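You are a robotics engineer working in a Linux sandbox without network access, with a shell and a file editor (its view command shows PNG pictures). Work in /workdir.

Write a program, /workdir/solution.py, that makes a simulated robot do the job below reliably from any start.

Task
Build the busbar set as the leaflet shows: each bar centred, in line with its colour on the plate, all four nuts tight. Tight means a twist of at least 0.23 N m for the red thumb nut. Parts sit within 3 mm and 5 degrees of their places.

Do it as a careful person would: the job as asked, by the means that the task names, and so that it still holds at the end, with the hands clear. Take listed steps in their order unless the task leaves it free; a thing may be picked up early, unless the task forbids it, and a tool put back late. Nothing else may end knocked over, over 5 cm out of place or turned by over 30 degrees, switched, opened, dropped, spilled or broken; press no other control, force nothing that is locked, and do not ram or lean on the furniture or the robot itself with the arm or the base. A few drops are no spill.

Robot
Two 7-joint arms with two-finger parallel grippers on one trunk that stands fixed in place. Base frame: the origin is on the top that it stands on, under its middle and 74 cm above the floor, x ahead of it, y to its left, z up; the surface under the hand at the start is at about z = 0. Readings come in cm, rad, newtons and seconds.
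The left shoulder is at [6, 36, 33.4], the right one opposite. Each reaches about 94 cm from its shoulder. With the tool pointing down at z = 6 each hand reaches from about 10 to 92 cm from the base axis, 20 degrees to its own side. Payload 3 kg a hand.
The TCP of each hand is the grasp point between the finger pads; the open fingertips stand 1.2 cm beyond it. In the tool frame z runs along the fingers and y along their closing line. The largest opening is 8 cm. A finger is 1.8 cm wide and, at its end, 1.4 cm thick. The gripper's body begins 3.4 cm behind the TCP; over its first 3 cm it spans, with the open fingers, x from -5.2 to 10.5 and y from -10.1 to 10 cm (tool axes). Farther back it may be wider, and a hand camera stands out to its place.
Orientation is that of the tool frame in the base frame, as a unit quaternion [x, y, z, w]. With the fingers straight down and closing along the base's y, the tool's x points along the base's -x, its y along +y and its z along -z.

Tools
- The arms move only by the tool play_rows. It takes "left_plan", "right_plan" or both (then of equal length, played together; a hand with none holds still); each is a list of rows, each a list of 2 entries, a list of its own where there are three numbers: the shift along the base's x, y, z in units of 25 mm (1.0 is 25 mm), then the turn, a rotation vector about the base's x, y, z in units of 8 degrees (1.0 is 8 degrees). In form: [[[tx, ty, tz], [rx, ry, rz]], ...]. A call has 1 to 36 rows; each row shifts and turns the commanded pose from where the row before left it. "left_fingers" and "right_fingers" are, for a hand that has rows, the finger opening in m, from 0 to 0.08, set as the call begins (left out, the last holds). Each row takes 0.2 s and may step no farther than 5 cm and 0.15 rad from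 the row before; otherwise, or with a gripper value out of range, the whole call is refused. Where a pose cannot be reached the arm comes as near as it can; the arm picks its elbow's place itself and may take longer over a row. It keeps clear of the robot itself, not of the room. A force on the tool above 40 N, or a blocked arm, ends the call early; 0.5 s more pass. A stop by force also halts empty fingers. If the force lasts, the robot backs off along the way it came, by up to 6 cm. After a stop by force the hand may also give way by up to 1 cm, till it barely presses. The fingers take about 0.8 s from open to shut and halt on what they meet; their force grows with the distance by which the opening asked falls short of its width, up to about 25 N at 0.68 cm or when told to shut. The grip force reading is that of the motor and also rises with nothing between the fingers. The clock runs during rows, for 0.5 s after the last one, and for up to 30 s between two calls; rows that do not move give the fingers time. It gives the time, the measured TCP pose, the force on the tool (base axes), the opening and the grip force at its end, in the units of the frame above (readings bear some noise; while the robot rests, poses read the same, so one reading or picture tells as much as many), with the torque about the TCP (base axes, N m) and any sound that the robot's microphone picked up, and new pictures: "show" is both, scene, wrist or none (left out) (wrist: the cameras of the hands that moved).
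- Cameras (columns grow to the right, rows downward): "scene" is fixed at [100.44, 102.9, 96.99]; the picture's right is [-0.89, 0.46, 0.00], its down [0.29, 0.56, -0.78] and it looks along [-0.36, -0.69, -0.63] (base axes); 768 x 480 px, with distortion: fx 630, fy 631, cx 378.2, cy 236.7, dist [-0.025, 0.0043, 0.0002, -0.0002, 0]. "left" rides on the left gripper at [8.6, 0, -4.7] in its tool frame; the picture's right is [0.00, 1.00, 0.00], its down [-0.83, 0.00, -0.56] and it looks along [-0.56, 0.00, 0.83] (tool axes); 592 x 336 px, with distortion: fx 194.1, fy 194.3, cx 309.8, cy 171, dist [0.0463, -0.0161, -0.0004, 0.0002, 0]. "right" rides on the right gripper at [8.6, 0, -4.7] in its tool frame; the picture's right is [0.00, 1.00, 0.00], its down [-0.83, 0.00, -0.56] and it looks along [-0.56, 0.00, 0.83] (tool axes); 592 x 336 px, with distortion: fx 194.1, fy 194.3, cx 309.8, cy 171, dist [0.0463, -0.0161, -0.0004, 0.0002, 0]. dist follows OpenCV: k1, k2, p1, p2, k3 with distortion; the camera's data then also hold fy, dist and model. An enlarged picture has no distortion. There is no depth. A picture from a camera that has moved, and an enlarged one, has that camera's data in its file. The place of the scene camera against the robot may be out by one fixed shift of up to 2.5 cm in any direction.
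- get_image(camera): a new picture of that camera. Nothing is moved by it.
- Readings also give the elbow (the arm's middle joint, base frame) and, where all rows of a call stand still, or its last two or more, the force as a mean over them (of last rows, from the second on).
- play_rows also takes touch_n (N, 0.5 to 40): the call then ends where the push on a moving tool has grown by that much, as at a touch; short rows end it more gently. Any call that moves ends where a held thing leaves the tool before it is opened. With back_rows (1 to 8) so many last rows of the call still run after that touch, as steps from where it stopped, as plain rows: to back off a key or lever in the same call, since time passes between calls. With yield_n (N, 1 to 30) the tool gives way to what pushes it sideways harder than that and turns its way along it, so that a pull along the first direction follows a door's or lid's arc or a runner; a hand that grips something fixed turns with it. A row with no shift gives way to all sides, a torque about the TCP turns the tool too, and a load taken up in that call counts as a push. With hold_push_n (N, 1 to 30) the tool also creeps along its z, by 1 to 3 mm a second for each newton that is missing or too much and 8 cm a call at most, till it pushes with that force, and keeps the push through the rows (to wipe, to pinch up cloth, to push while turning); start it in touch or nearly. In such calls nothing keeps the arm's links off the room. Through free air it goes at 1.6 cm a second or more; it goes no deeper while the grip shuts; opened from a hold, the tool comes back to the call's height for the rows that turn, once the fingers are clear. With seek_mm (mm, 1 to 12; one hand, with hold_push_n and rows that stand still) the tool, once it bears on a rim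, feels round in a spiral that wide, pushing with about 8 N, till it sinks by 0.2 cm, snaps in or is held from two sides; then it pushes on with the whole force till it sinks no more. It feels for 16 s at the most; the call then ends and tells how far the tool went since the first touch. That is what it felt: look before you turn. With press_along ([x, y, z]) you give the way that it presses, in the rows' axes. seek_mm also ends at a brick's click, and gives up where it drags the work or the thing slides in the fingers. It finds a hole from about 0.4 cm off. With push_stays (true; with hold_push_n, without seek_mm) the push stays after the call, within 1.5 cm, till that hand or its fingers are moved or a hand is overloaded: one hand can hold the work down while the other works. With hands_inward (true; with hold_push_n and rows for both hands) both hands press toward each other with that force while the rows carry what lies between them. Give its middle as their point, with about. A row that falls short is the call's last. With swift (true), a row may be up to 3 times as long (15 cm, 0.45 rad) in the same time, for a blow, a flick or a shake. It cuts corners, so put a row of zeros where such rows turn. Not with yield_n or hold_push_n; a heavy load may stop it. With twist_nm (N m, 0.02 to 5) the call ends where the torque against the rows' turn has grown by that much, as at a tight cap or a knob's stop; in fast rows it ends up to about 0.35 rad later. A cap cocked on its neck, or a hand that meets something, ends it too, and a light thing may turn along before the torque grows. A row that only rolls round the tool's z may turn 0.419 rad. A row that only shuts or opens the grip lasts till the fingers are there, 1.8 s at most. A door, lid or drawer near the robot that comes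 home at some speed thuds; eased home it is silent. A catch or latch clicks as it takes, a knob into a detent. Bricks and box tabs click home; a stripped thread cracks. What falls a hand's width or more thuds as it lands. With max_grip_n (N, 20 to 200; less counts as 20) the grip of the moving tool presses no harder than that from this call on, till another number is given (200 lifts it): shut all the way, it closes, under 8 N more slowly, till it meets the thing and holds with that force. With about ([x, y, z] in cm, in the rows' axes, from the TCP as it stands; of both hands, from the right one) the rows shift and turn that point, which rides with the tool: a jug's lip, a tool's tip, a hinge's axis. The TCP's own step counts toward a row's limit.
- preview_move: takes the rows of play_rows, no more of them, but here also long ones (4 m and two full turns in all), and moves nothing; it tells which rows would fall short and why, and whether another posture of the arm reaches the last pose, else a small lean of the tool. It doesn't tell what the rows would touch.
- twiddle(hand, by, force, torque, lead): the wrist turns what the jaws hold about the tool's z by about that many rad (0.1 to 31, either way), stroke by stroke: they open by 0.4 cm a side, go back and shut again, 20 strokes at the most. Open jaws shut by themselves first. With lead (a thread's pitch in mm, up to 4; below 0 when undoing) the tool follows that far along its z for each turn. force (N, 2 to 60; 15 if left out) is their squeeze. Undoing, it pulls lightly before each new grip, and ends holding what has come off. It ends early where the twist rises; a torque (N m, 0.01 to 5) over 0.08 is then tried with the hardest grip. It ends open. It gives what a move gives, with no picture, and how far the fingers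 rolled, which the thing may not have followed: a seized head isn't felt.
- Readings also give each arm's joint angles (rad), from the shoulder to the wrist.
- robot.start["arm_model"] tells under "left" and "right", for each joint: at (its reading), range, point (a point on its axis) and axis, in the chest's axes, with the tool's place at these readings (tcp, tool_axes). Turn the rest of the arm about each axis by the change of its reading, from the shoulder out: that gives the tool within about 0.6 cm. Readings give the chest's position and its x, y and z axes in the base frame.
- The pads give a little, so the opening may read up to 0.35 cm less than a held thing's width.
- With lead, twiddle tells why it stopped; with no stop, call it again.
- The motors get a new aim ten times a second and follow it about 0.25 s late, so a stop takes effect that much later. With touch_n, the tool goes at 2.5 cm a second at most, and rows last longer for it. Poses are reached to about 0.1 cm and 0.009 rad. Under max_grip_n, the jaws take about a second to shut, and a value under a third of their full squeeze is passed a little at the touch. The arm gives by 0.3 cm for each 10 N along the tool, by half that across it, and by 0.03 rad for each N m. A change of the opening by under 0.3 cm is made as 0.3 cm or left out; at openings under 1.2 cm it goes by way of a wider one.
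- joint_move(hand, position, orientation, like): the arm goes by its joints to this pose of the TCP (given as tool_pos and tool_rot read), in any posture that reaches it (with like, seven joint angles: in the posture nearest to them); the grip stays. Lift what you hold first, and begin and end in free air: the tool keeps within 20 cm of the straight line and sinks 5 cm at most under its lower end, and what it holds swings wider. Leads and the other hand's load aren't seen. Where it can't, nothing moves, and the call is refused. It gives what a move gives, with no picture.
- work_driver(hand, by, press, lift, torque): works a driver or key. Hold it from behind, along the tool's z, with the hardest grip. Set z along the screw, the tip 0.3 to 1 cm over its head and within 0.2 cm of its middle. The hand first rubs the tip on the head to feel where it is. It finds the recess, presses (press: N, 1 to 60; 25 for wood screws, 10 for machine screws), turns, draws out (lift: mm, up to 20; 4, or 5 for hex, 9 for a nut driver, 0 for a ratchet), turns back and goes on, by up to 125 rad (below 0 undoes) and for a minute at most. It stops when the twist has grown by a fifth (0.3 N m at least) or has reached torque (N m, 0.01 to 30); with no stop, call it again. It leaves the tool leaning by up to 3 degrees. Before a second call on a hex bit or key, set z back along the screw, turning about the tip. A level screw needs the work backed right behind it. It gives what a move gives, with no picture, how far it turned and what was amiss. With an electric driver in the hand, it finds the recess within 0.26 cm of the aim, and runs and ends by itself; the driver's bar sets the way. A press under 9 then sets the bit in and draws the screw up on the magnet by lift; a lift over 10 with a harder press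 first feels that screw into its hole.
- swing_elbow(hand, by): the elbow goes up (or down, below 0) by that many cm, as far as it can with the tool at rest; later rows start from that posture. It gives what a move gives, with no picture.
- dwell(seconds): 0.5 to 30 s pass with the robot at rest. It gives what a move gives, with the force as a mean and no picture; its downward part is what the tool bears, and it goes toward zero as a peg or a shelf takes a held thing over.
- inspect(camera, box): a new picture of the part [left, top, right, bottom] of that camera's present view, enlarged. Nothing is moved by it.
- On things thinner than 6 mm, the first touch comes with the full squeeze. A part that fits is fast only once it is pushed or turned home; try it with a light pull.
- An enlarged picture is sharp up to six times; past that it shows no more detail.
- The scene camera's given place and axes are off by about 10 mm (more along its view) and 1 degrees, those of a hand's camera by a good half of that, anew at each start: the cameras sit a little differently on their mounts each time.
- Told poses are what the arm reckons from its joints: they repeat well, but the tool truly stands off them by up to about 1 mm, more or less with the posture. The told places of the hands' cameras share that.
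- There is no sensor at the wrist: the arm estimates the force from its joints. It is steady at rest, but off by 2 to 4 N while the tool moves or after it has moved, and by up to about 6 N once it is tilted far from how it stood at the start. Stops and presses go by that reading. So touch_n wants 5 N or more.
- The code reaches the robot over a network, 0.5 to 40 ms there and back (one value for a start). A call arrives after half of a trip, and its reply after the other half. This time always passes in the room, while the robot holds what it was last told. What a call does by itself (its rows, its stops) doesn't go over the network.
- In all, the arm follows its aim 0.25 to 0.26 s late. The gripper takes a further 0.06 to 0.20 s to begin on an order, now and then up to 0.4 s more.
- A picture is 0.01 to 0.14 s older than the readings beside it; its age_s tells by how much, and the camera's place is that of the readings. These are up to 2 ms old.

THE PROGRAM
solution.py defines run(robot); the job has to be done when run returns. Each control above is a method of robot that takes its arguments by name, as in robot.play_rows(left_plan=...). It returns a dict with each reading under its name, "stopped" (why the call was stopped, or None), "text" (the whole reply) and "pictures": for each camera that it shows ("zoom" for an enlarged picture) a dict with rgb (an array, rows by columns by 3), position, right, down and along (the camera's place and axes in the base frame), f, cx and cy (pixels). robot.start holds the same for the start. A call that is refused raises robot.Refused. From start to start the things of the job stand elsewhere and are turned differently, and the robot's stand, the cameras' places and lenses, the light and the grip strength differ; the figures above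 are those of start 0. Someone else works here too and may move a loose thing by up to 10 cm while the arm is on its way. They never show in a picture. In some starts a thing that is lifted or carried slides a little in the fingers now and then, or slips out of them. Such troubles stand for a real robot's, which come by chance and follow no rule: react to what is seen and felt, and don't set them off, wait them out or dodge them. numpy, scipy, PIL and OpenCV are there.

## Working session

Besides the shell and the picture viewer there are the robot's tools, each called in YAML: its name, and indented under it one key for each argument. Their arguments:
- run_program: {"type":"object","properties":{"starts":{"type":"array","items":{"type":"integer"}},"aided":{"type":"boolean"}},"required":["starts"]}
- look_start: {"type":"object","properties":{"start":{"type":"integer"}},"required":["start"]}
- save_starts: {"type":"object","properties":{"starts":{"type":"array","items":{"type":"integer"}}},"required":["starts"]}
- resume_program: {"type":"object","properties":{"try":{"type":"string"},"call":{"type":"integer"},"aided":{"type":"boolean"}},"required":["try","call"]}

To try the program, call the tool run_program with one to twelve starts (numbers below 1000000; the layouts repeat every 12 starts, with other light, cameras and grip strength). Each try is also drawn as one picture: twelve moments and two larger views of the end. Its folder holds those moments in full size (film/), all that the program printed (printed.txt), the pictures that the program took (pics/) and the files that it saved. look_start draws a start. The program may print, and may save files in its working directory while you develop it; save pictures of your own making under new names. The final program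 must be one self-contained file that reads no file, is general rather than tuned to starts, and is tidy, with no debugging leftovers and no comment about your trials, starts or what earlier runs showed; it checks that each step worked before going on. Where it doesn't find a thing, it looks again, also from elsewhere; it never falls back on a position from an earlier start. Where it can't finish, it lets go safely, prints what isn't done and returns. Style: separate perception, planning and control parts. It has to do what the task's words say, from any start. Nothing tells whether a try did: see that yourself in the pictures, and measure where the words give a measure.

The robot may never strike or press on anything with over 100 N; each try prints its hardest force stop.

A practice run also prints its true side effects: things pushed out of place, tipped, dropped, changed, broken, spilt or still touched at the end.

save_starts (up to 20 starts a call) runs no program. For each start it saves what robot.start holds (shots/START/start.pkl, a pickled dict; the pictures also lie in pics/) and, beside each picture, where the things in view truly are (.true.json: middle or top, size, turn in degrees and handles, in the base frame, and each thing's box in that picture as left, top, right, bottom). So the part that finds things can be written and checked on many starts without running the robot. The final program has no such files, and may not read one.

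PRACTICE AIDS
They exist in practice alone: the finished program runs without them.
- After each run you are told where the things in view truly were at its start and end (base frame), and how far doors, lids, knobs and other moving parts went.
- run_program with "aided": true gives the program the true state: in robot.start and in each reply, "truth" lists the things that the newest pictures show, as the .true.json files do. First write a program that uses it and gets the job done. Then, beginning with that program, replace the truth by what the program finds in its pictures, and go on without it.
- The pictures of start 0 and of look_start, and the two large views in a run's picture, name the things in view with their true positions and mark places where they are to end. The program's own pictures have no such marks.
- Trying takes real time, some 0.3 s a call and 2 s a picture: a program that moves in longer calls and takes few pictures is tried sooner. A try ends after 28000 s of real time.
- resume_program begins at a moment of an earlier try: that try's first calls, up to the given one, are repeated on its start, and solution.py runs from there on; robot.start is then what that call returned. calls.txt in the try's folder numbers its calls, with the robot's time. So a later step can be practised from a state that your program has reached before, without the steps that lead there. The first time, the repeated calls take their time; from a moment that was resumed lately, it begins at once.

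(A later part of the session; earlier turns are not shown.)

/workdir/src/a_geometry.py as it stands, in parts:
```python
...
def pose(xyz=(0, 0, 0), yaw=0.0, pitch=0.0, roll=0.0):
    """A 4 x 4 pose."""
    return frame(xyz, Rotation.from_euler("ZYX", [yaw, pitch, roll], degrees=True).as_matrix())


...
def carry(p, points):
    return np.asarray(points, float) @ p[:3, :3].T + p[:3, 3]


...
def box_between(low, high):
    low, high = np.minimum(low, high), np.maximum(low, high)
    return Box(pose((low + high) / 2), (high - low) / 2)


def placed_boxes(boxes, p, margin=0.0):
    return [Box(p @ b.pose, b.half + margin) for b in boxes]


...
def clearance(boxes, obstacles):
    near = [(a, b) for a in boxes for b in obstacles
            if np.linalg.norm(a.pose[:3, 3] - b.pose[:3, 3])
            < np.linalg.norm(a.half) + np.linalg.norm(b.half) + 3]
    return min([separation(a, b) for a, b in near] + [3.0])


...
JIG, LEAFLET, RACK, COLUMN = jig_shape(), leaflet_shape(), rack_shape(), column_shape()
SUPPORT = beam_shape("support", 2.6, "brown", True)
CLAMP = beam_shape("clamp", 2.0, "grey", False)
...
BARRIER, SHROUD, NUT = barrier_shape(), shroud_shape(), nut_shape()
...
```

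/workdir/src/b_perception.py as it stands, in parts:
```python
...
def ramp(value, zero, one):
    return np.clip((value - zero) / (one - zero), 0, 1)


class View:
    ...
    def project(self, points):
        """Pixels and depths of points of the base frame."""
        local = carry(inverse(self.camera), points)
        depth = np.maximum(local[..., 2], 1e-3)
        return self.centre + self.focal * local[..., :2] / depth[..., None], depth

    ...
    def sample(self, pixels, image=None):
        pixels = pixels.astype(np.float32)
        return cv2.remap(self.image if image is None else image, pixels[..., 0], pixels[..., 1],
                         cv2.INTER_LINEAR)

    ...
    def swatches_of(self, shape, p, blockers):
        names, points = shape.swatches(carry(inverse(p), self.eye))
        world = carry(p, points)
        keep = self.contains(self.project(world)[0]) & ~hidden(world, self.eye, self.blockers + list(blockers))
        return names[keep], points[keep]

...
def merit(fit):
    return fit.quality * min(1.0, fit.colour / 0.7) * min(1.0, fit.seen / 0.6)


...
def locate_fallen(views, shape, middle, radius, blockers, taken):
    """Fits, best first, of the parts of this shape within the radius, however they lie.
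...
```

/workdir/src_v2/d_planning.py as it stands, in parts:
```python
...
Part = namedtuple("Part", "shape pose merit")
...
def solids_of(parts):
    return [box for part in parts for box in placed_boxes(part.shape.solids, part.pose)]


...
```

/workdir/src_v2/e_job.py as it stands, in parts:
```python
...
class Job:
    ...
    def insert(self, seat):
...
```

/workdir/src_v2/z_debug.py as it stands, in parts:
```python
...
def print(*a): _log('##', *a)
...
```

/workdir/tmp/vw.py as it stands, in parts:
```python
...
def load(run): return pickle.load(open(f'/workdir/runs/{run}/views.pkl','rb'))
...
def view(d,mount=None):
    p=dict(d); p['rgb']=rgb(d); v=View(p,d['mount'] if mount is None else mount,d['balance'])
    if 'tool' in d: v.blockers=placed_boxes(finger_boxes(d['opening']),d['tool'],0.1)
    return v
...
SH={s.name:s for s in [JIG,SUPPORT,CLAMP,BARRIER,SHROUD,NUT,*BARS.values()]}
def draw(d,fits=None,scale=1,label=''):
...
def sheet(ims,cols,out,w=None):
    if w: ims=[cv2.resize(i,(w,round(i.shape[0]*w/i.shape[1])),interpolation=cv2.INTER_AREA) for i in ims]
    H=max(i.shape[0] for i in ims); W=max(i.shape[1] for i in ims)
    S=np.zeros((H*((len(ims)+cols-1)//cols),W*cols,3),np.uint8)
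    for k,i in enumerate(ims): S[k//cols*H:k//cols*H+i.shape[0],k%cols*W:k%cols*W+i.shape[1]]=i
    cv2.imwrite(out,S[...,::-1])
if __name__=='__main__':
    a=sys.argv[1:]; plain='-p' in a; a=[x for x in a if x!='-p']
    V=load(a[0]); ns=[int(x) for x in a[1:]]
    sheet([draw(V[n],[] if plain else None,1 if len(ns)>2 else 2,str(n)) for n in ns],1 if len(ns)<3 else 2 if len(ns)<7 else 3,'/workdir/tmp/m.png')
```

```bash
cd /workdir && OMP_NUM_THREADS=1 OPENBLAS_NUM_THREADS=1 python3 tmp/fall.py
```

```text
10/0 red bar t0 err0.07 dt1 q0.94 c1.00 s1.00 false0.70 4s
10/1 blue bar t0 err0.08 dt1 q0.97 c0.99 s1.00 false0.68 4s
10/2 barrier t90 err1.64 dt54 q0.47 c1.00 s0.73 false0.47 2s
10/4 clamp t0 err10.84 dt26 q0.56 c1.00 s0.77 false0.71 3s
10/5 clamp t90 err0.08 dt0 q0.95 c0.93 s1.00 false0.60 3s
10/7 nut t0 err5.15 dt82 q0.81 c1.00 s0.10 false0.64 2s
11/1 red bar t0 err0.09 dt0 q0.96 c0.93 s0.88 false0.84 4s
11/3 clamp t0 err14.16 dt109 q0.52 c0.89 s0.82 false0.62 3s
11/4 clamp none; best [np.float64(0.81), np.float64(0.36)]
11/5 shroud none; best [np.float64(0.95)]
11/6 nut none; best [np.float64(0.67), np.float64(0.55)]
11/7 nut none; best [np.float64(0.77), np.float64(0.71)]
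11/8 nut none; best [np.float64(0.61), np.float64(0.6)]
12/1 blue bar t90 err0.06 dt2 q0.90 c0.95 s1.00 false0.58 4s
12/4 clamp t163 err19.02 dt80 q0.85 c1.00 s0.55 false0.78 3s
12/5 clamp t90 err0.11 dt1 q0.87 c0.97 s1.00 false0.74 3s
12/6 nut t0 err0.22 dt7 q0.50 c1.00 s1.00 false0.11 2s
12/7 nut none; best [np.float64(0.64), np.float64(0.55)]
13/0 black bar t17 err1.39 dt0 q0.57 c0.91 s0.97 false0.57 4s
13/3 clamp t8 err0.05 dt0 q0.91 c1.00 s1.00 false0.56 3s
13/4 clamp t9 err0.06 dt0 q0.93 c1.00 s1.00 false0.73 3s
13/6 nut t90 err0.27 dt8 q0.56 c1.00 s1.00 false0.54 2s
21/4 clamp t5 err0.08 dt0 q0.93 c1.00 s1.00 false0.62 3s
21/5 clamp t90 err0.07 dt0 q0.75 c0.97 s1.00 false0.71 3s
21/7 nut t158 err0.22 dt9 q0.71 c0.98 s1.00 false0.82 2s
21/8 nut t0 err0.21 dt4 q0.57 c1.00 s1.00 false0.70 2s
21/9 nut t0 err0.21 dt1 q0.56 c0.86 s1.00 false0.58 2s
21/10 nut t90 err0.30 dt3 q0.66 c1.00 s0.98 false0.67 2s
8/3 clamp t0 err0.04 dt1 q0.92 c1.00 s1.00 false0.72 3s
8/4 clamp t0 err0.08 dt180 q0.94 c1.00 s1.00 false0.61 3s
8/6 nut t90 err14.47 dt85 q0.59 c1.00 s1.00 false0.11 2s
8/7 nut t150 err0.20 dt12 q0.64 c0.88 s1.00 false0.16 2s
19 51 10/0 red bar t0 err0.07 dt1 q0.94 c1.00 s1.00 false0.70 4s
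```

```bash
cd /workdir && for r in 011_start0 012_start0 012_start6 016_start1 016_start4 021_start4 029_start15; do echo "--- $r"; grep -A14 "left the tool" runs/$r/log.txt | grep -E "left the tool|TRUTH|##|fit" | sed -E 's/F\[.*STOP/STOP/; s/ e\[.*//' | cut -c1-130 | head -12; done
```

```text
--- 011_start0
    #11 t149.3 l (44.86,-5.36,7.41|-170.24,-0.36,0.20) w0.00 STOP stopped in row 3 : the held thing left the tool 
--- 012_start0
    #44 t86.8 l (44.85,-5.33,14.48|-170.24,0.21,0.25) w0.00 STOP stopped in row 4 : the held thing left the tool 
## the support has slipped out of the fingers
--- 012_start6
    #42 t82.1 l (66.27,-0.10,16.11|-86.60,-0.17,0.32) w0.00 STOP stopped in row 5 : the held thing left the tool 
## the support has slipped out of the fingers
--- 016_start1
    #63 t112.7 r (59.46,-8.41,14.41|85.22,-0.08,-0.08) w0.00 STOP stopped in row 4 : the held thing left the tool 
## the support has slipped out of the fingers
      fit support (59.50,-8.22,-0.02|82.29,-0.01,-0.01) q0.98 c0.98 s1.00
      fit support (60.04,-4.36,-0.08|82.09,0.25,0.02) q0.54 c0.95 s0.97
      fit support (59.50,-8.18,0.00|82.41,-0.04,-0.01) q1.00 c0.99 s1.00
      fit support (60.06,-4.31,-0.09|81.87,0.15,0.01) q0.56 c0.96 s0.95
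      fit support (59.48,-8.13,-0.04|82.39,0.01,0.02) q0.96 c0.95 s1.00
    #114 t193.2 r (55.75,-44.14,15.83|94.13,0.16,0.17) w0.00 STOP stopped in row 4 : the held thing left the tool 
## the yellow bar has slipped out of the fingers
      fit yellow bar (55.61,-43.98,0.78|94.58,-0.12,-0.00) q1.00 c1.00 s1.00
      fit yellow bar (55.76,-45.81,0.80|94.58,-0.00,0.00) q0.73 c0.91 s1.00
      fit yellow bar (55.48,-42.33,0.87|94.59,-0.03,-0.00) q0.78 c0.91 s1.00
--- 016_start4
    #139 t226.3 r (61.79,-35.35,15.98|86.92,-0.33,-0.15) w0.00 STOP stopped in row 5 : the held thing left the tool 
## the black bar has slipped out of the fingers
      fit black bar (61.81,-35.59,0.81|87.08,-0.15,0.00) q0.93 c1.00 s1.00
      fit black bar (51.46,-19.55,0.79|0.16,0.03,0.06) q0.59 c0.72 s0.55
      fit black bar (61.74,-37.01,0.78|87.08,-0.01,-0.00) q0.72 c0.91 s1.00
      fit black bar (50.06,-19.49,0.74|0.20,-0.02,0.07) q0.70 c0.72 s0.56
      fit black bar (61.89,-33.96,0.80|87.09,0.00,-0.00) q0.72 c0.91 s1.00
      fit black bar (61.80,-35.58,0.82|87.09,-0.13,0.00) q0.93 c1.00 s1.00
      fit black bar (61.72,-37.15,0.74|87.09,-0.01,0.00) q0.75 c0.91 s1.00
--- 021_start4
    #58 t114.1 r (59.71,-1.36,12.85|95.59,0.09,-0.24) w0.00 STOP stopped in row 5 : the held thing left the tool 
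## the support has slipped out of the fingers
      fit support (59.58,-1.34,0.00|88.93,0.00,0.00) q1.00 c1.00 s1.00
      fit support (59.51,-4.91,0.06|88.97,-0.05,-0.00) q0.58 c0.83 s1.00
      fit support (59.58,-1.31,0.00|88.93,0.01,0.00) q0.99 c0.97 s1.00
      fit support (59.64,2.07,0.11|89.04,-0.18,-0.00) q0.63 c0.84 s1.00
      fit support (59.51,-4.86,0.03|88.84,-0.01,-0.00) q0.54 c0.82 s1.00
    #227 t372.9 l (45.63,26.74,12.09|-103.97,-0.02,-0.16) w0.00 STOP stopped in row 5 : the held thing left the tool 
## the clamp has slipped out of the fingers
      fit clamp (45.97,30.35,-0.04|68.81,-0.02,0.01) q0.94 c1.00 s1.00
      fit clamp (31.19,21.66,0.01|54.90,0.04,0.03) q0.71 c1.00 s0.65
      fit clamp (44.80,11.79,-0.05|-0.07,-0.03,-0.07) q0.51 c0.88 s0.72
--- 029_start15
    #69 t132.2 r (60.94,0.35,5.20|84.73,-0.41,-0.06) w0.00 STOP stopped in row 5 : the held thing left the tool 
## the support has slipped out of the fingers
      fit support (60.92,0.39,-0.05|84.46,-0.01,0.00) q1.00 c0.97 s1.00
      fit support (60.03,-8.83,-0.03|84.52,0.03,0.00) q0.56 c0.79 s0.69
      fit support (60.92,0.39,-0.05|84.47,0.00,0.00) q0.99 c0.96 s1.00
      fit support (60.91,0.42,-0.07|84.46,-0.12,0.03) q0.96 c0.96 s1.00
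    #174 t298.7 r (42.01,-32.22,14.57|102.09,0.13,0.34) w0.00 STOP stopped in row 6 : the held thing left the tool 
## the barrier has slipped out of the fingers
        TRUTH phase barrier (42.0, -35.5, 3.0) 104.0 7
      fit barrier (34.11,-37.49,0.81|104.27,0.02,0.14) q0.98 c0.98 s1.00
      fit barrier (41.81,-35.54,0.80|104.24,0.00,0.00) q0.99 c1.00 s1.00
      fit barrier (43.16,-36.68,0.92|111.05,-0.05,-0.00) q0.53 c1.00 s1.00
```

```bash
cd /workdir && python3 - <<'E'
import pickle,glob,numpy as np
np.set_printoptions(precision=1,suppress=True)
for d in sorted(glob.glob('runs/033_*')):
    for i,c in enumerate(pickle.load(open(d+'/cases.pkl','rb'))):
        key=c['shape'].replace(' bar',' busbar')
        print(d[14:],i,c['shape'],c['at'][:3,3],[(np.array(x[1]),x[2],x[3]) for x in c['truth'] if x not in c['before'] and key in x[0]][:1])
E
```

```text
10 0 red bar [ 40.3 -31.7  11.9] [(array([ 40.5, -39.9,   2.6]), 66.0, 0)]
10 1 blue bar [ 33.2 -42.4  12. ] [(array([ 36.8, -39.4,   1.8]), 65.0, 0)]
10 2 barrier [ 31.9 -43.4  12. ] [(array([ 30.8, -38.1,   1.8]), 66.0, 90)]
10 3 barrier [ 30.6 -34.9  12. ] [(array([ 31. , -38.2,   1.8]), 68.0, 90)]
10 4 clamp [ 39.7 -16.2  12.3] [(array([41.1, -9.9,  2.3]), 95.0, 0)]
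10 5 clamp [44.8  0.1 12.1] [(array([45.6, 12.5,  1.7]), 169.0, 90)]
10 6 nut [52.7  0.3 11.6] [(array([65.5,  2.6,  0.8]), 94.0, 0)]
10 7 nut [ 33.2 -15.4  11.5] [(array([ 33.2, -15.3,   8.2]), 133.0, 0)]
11 0 support [56.4 -3.2 12.9] [(array([61.3,  0.3,  3.9]), 159.0, 0)]
11 1 red bar [ 52.7 -32.8  11.9] [(array([ 53.5, -34.8,   1.8]), 97.0, 0)]
11 2 barrier [ 42.2 -15.   14.6] [(array([ 41.5, -26.1,   3.2]), 96.0, 9)]
11 3 clamp [44.5  0.9 12.2] [(array([43.7, 11.8,  2.3]), 152.0, 0)]
11 4 clamp [31.3 38.4 12. ] []
11 5 shroud [53.  18.5 11.9] []
11 6 nut [53.4  7.5 11.6] []
11 7 nut [ 53.7 -11.7  11.6] []
11 8 nut [58.6 15.4 11.5] []
12 0 red bar [38.3  2.2 11.9] [(array([38.3,  2.2,  4.1]), 100.0, 0)]
12 1 blue bar [45.1  3.4 12. ] [(array([44.2,  2.2,  4.2]), 101.0, 90)]
12 2 barrier [40.   2.4 14.6] [(array([40. ,  2.6,  4. ]), 100.0, 0)]
12 3 barrier [46.5 -5.8 14.6] [(array([ 46.6, -19. ,   2.7]), 105.0, 4)]
12 4 clamp [43.1 -4.2 12.1] [(array([51.3,  1.9,  3.6]), -88.0, 163)]
12 5 clamp [28.7 38.4 12. ] [(array([25.5, 34.4,  1.4]), 4.0, 90)]
12 6 nut [52.7 17.3 11.6] [(array([54.3, 19.4,  0.8]), 91.0, 0)]
12 7 nut [57.6 -5.7 11.5] []
13 0 black bar [49.6 -9.6 12. ] [(array([ 50.1, -18.6,   4.7]), 89.0, 17)]
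13 1 barrier [ 31.9 -43.5  12. ] [(array([ 33.6, -40.7,   1.8]), 98.0, 90)]
13 2 barrier [ 32.  -43.4  12. ] [(array([ 25.9, -45.5,   0.6]), 93.0, 101)]
13 3 clamp [ 42.1 -15.8  12.2] [(array([ 44.1, -11.4,   6. ]), 85.0, 8)]
13 4 clamp [46.9 10.7 12.4] [(array([45.9, 17.3,  1.2]), -151.0, 9)]
13 5 shroud [54.2  9.8 11.9] [(array([57.9, 16.2,  2.4]), 83.0, 5)]
13 6 nut [ 52.  -20.1  11.6] [(array([ 63.3, -20.1,   1.5]), -112.0, 90)]
21 0 support [ 41.9 -16.2  12.7] [(array([ 41.8, -16.3,   2.6]), 84.0, 0)]
21 1 support [47.1 -1.8 12.8] [(array([ 52. , -11.8,   3.1]), 3.0, 90)]
21 2 red bar [37.8 -7.3 11.9] [(array([ 39.6, -11.6,   4.6]), 81.0, 5)]
21 3 barrier [ 31.9 -43.4  11.9] [(array([ 31.6, -38.9,   3.1]), 63.0, 7)]
21 4 clamp [39.4  4.2 12.2] [(array([47.7, 18.9,  1. ]), 177.0, 0)]
21 5 clamp [47.  13.4 12.2] [(array([48.2, 18.6,  1.4]), 16.0, 90)]
21 6 shroud [55.2 12.4 11.9] [(array([60.2, 20. ,  2.6]), 85.0, 7)]
21 7 nut [51.2 -0.2 11.5] [(array([55.8, -1.3,  1.3]), 38.0, 158)]
21 8 nut [ 53.3 -27.6  11.6] [(array([ 54.3, -28.6,   0.8]), 56.0, 0)]
21 9 nut [ 56.  -22.1  11.6] [(array([ 55.9, -22.9,   0.8]), 94.0, 0)]
21 10 nut [39.8 -0.2 11.5] [(array([49.5, -6. ,  2.8]), 126.0, 90)]
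8 0 black bar [ 54.5 -22.9  11.9] [(array([ 56.5, -33.3,   2.2]), 92.0, 5)]
8 1 barrier [ 42.6 -11.   14.6] [(array([ 44.1, -22.1,   4.2]), 86.0, 18)]
8 2 barrier [ 42.5 -26.1  14.6] [(array([ 41.3, -33.6,   3.3]), 88.0, 9)]
8 3 clamp [ 43.  -14.1  12.2] [(array([44. , -7.2,  6.1]), -112.0, 0)]
8 4 clamp [47.5 13.1 12.2] [(array([45.5, 20. ,  1. ]), -159.0, 0)]
8 5 shroud [59.1 18.4 11.8] [(array([61.9, 23.3,  1.2]), 85.0, 0)]
8 6 nut [53.9  2.3 11.7] [(array([63.2, 19. ,  1.9]), -52.0, 90)]
8 7 nut [ 41.  -13.9  11.6] [(array([ 44.9, -14.7,   5.3]), 111.0, 150)]
```

```bash
cd /workdir && cat > tmp/fall.py <<'E'
import sys,time; sys.path.insert(0,'/workdir/tmp')
from vw import *
from multiprocessing import Pool
cv2.setNumThreads(1)
ALL={**SH,'leaflet':LEAFLET,'rack':RACK}
def one(a):
    run,i=a; C=pickle.load(open(f'/workdir/runs/{run}/cases.pkl','rb')); c=C[i]; D=load(run); sh=SH[c['shape']]
    key=c['shape'].replace(' bar',' busbar'); T=[x for x in c['truth'] if key in x[0]]
    known=[Part(ALL[n],p,1) for n,p in c['known']]
    taken=[k.pose for k in known if k.shape is sh]
    T=[x for x in T if all(np.linalg.norm(carry(p,sh.size[2]/2*Z)-x[1])>.7 for p in taken)]
    t0=time.time(); V=[view(D[n]) for n in c['views']]
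    fits=locate_fallen(V,sh,c['at'][:2,3],22,solids_of(known),taken)
    table=[box_between((-50,-100,-10),(100,100,0))]
    fits=[f for f in fits if clearance(placed_boxes(sh.solids,f.pose),solids_of([k for k in known if k.shape not in (RACK,SUPPORT) or sh.size[1]>1 and k.shape is SUPPORT])+table)>(-.25 if sh is not BARRIER else -1)]
    def err(f): return min([(np.linalg.norm(carry(f.pose,sh.size[2]/2*Z)-x[1]),x[3]) for x in T]+[(99,0)])
    pickle.dump([dict(shape=sh.name,pose=g.pose,q=merit(g)) for g in fits[:3]],open(f'/workdir/tmp/fit_{run}_{i}.pkl','wb'))
    ok=bool(fits) and err(fits[0])[0]<.35
    return f"{run[9:]}/{i} {sh.name} "+' | '.join(f"e{err(f)[0]:.1f} t{err(f)[1]}/{np.degrees(np.arccos(f.pose[2,2])):.0f} q{f.quality:.2f} c{f.colour:.2f} s{f.seen:.2f}" for f in fits[:2]),ok,max([merit(f) for f in fits if err(f)[0]>.6]+[0]) if T else 0
if __name__=='__main__':
    J=[(d.split('/')[-1],i) for d in sorted(glob.glob('/workdir/runs/033_*')) for i in range(len(pickle.load(open(d+'/cases.pkl','rb'))))]
    R=Pool(os.cpu_count()).map(one,J,1)
    for r,ok,f in R:
        if not ok or f>.6: print('ok ' if ok else 'BAD',r)
    print(sum(r[1] for r in R),len(R))
E
cat > tmp/fv.py <<'E'
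import sys; sys.path.insert(0,'/workdir/tmp')
from vw import *
ims=[]
for a in sys.argv[1:]:
    s,i=a.split('/'); run='033_start'+s; c=pickle.load(open(f'/workdir/runs/{run}/cases.pkl','rb'))[int(i)]; D=load(run)
    fits=pickle.load(open(f'/workdir/tmp/fit_{run}_{i}.pkl','rb'))[:2]
    ims+=[draw(D[n],fits,1,a) for n in c['views']]
sheet(ims,3,'/workdir/tmp/m.png')
E
OMP_NUM_THREADS=1 OPENBLAS_NUM_THREADS=1 python3 tmp/fall.py; python3 tmp/fv.py 10/2 10/4 11/3 12/4
```

```text
BAD 10/4 clamp 
BAD 10/7 nut 
BAD 11/3 clamp 
BAD 11/4 clamp e99.0 t0/179 q0.81 c1.00 s1.00
BAD 11/5 shroud e99.0 t0/0 q0.95 c0.99 s0.98
BAD 11/6 nut e99.0 t0/55 q0.60 c0.99 s1.00 | e99.0 t0/18 q0.55 c0.99 s1.00
BAD 11/7 nut e99.0 t0/53 q0.75 c1.00 s1.00 | e99.0 t0/66 q0.59 c1.00 s1.00
BAD 11/8 nut e99.0 t0/54 q0.67 c1.00 s1.00 | e99.0 t0/23 q0.53 c0.91 s1.00
BAD 12/4 clamp 
BAD 12/6 nut 
BAD 12/7 nut 
BAD 13/0 black bar 
BAD 13/3 clamp 
BAD 13/6 nut e0.4 t90/84 q0.58 c1.00 s1.00
BAD 21/0 support 
ok  21/7 nut e0.3 t158/23 q0.75 c1.00 s1.00 | e15.6 t158/90 q0.71 c1.00 s1.00
BAD 21/8 nut e14.1 t0/93 q0.70 c1.00 s0.62 | e20.0 t158/54 q0.52 c1.00 s1.00
BAD 21/9 nut e15.3 t158/83 q0.93 c1.00 s0.99 | e18.5 t0/65 q0.66 c1.00 s1.00
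BAD 21/10 nut e7.7 t90/86 q0.67 c1.00 s1.00 | e0.3 t90/87 q0.66 c1.00 s0.98
BAD 8/6 nut 
BAD 8/7 nut 
31 51
```

View /workdir/tmp/m.png

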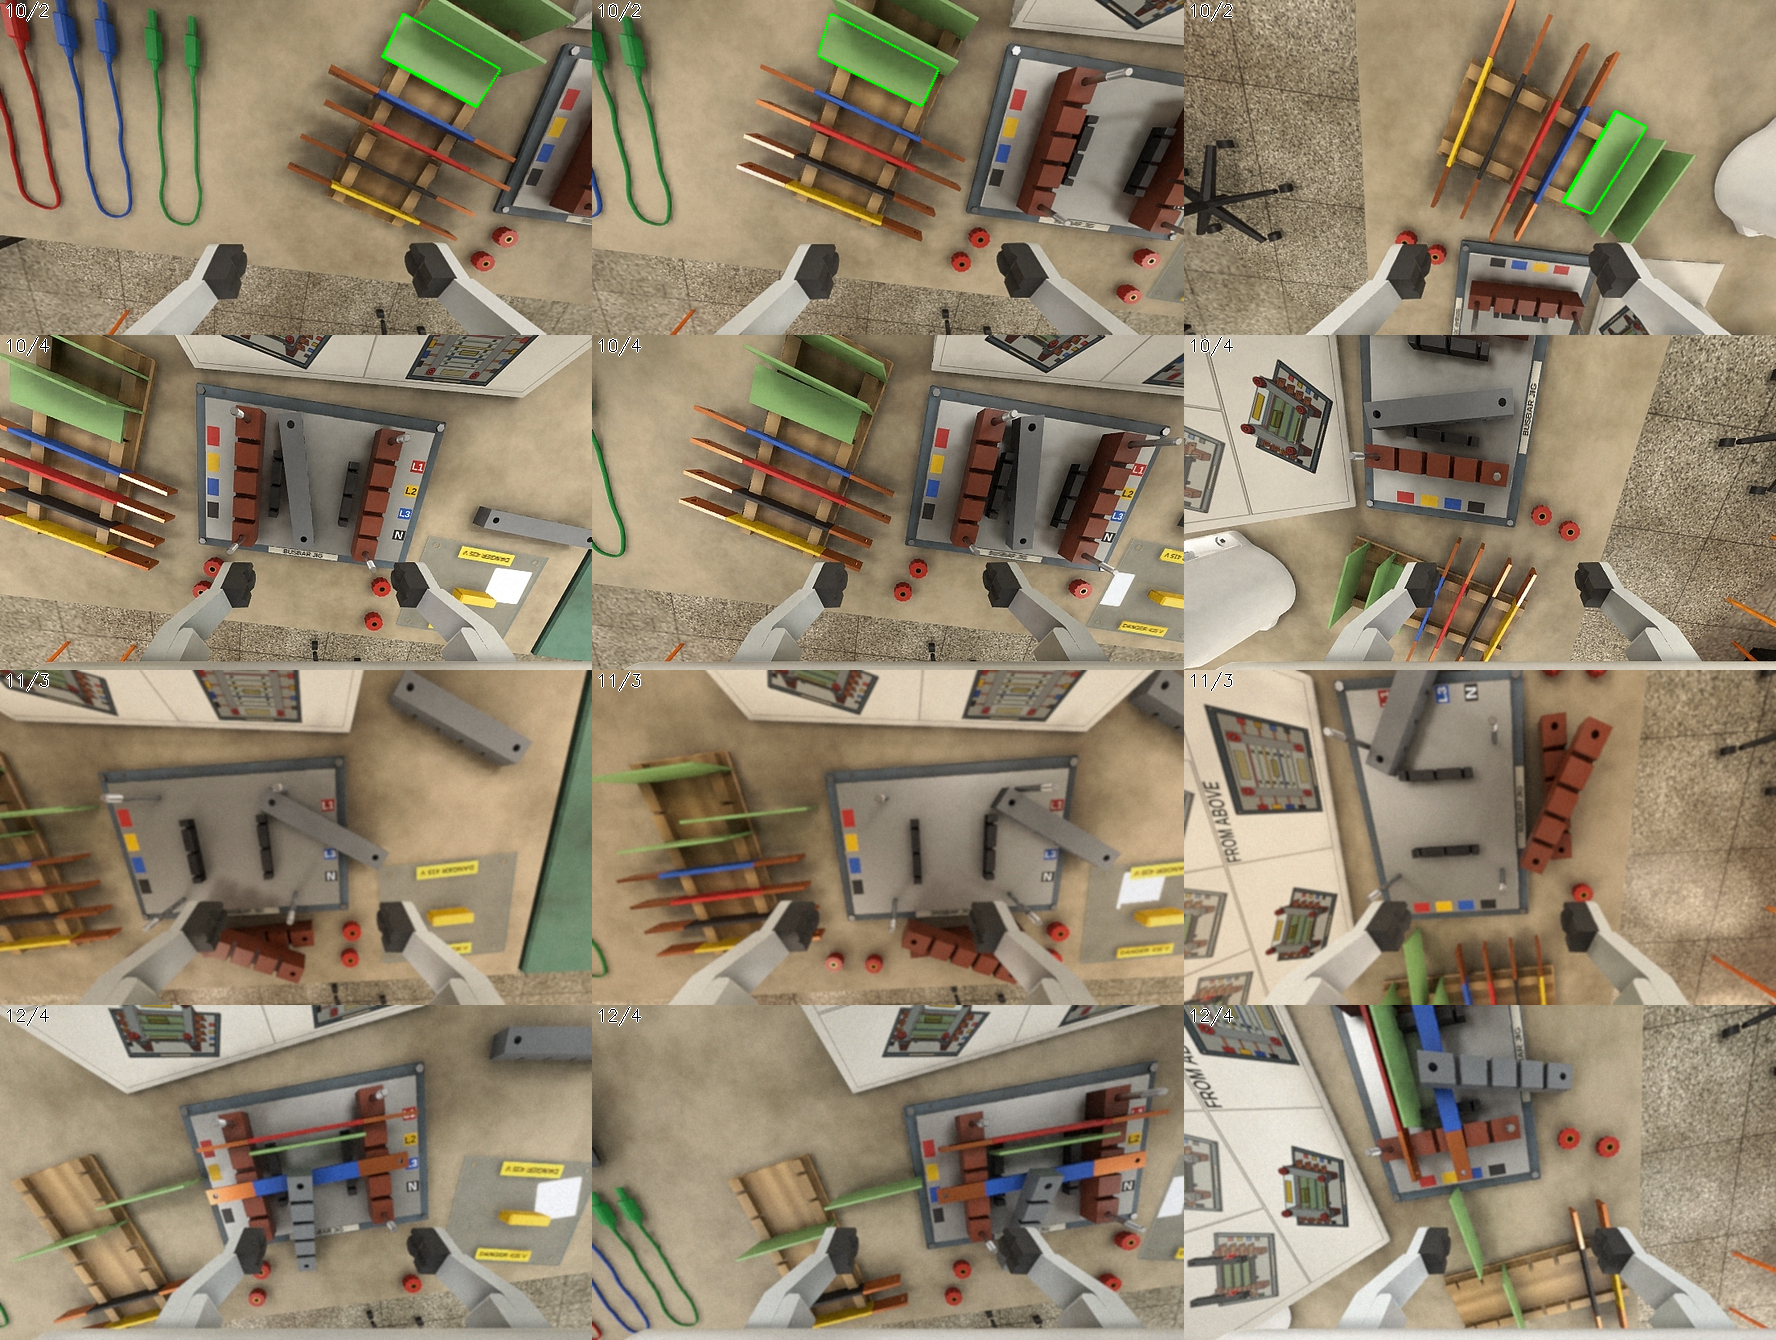

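```bash
cd /workdir && cat > tmp/bl.py <<'E'
import sys; sys.path.insert(0,'/workdir/tmp')
from vw import *
ims=[]
for a in ['10/4','11/3','12/4','13/3','21/4','8/3']:
    s,i=a.split('/'); run='033_start'+s; c=pickle.load(open(f'/workdir/runs/{run}/cases.pkl','rb'))[int(i)]; D=load(run)
    v=view(D[c['views'][0]]); im=cv2.GaussianBlur(v.image,(0,0),1.0); b=(im[...,2]-im[...,0])/(im[...,2]+im[...,0]+1)
    ims+=[cv2.applyColorMap((ramp(b,-.1,.1)*255).astype(np.uint8),cv2.COLORMAP_TURBO)]
sheet(ims,3,'/workdir/tmp/m.png',450)
E
python3 tmp/bl.py
```

```text
(no output)
```

View /workdir/tmp/m.png

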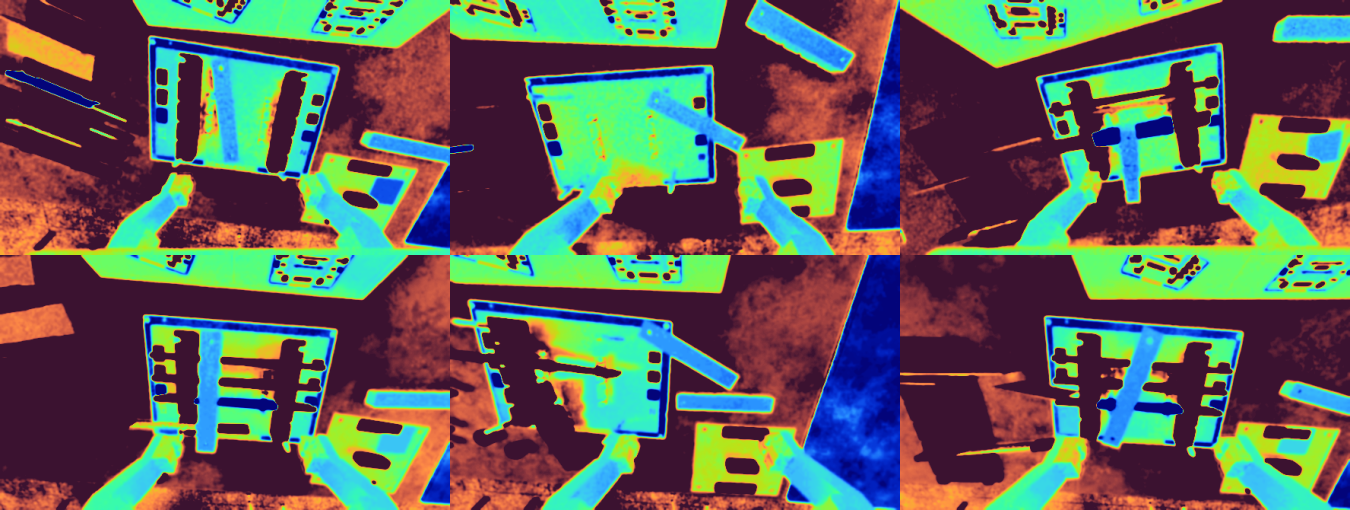

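```bash
cd /workdir && cat > tmp/bl2.py <<'E'
import sys; sys.path.insert(0,'/workdir/tmp')
from vw import *
for d in sorted(glob.glob('/workdir/runs/016_*')+glob.glob('/workdir/runs/026_*')+glob.glob('/workdir/runs/029_*')+glob.glob('/workdir/runs/021_*')):
    if not os.path.exists(d+'/views.pkl'): continue
    D=load(d.split('/')[-1]); out=[]
    for x in D:
        fs=[f for f in x['fits'] if f['shape']=='clamp' and f['q']>.85 and f['s']>.6 and f['c']>.8][:1]
        for f in fs:
            v=view(x); im=v.image; b=(im[...,2]-im[...,0])/(im[...,2]+im[...,0]+1)
            n,pts=v.swatches_of(CLAMP,f['pose'],[]); px=v.project(carry(f['pose'],pts))[0]
            out.append(np.percentile(v.sample(px[None],b)[0],[20,50,80]))
    if out: out=np.array(out)*100; print(d[14:],len(out),out[:,1].min().round(1),out[:,1].max().round(1),out.mean(0).round(1))
E
python3 tmp/bl2.py
```

```text
016_start0 1 3.4 3.4 [3.1 3.4 3.6]
016_start1 2 4.5 4.7 [4.4 4.6 4.9]
016_start11 5 1.4 3.4 [1.3 2.1 3.4]
016_start3 2 3.9 5.0 [3.9 4.4 4.7]
016_start4 13 2.7 4.5 [3.1 3.6 4.1]
016_start5 2 3.1 4.6 [2.  3.8 4.3]
016_start7 2 4.0 4.7 [4.  4.3 4.6]
016_start8 13 1.9 4.5 [2.7 3.7 4.2]
021_start10 2 4.6 4.9 [4.5 4.8 5.1]
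021_start2 2 4.4 5.1 [4.6 4.7 4.9]
021_start4 10 3.0 4.6 [2.9 3.9 4.6]
026_start10 10 3.2 5.1 [3.6 4.5 5. ]
026_start11 9 2.6 4.6 [2.7 3.8 4.5]
026_start2 12 3.5 5.1 [3.8 4.5 4.9]
026_start8 12 1.7 4.2 [2.7 3.6 4.1]
029_start12 10 3.3 4.2 [3.1 3.9 4.4]
029_start13 10 2.8 4.9 [3.3 4.4 4.9]
029_start15 1 4.5 4.5 [4.  4.5 4.6]
029_start16 13 3.6 4.7 [3.7 4.2 4.6]
029_start17 11 4.2 5.5 [4.  5.1 5.6]
029_start18 12 2.9 3.9 [2.6 3.2 3.7]
029_start19 11 2.9 4.5 [3.3 3.9 4.6]
029_start21 12 4.1 4.9 [3.6 4.4 4.8]
```

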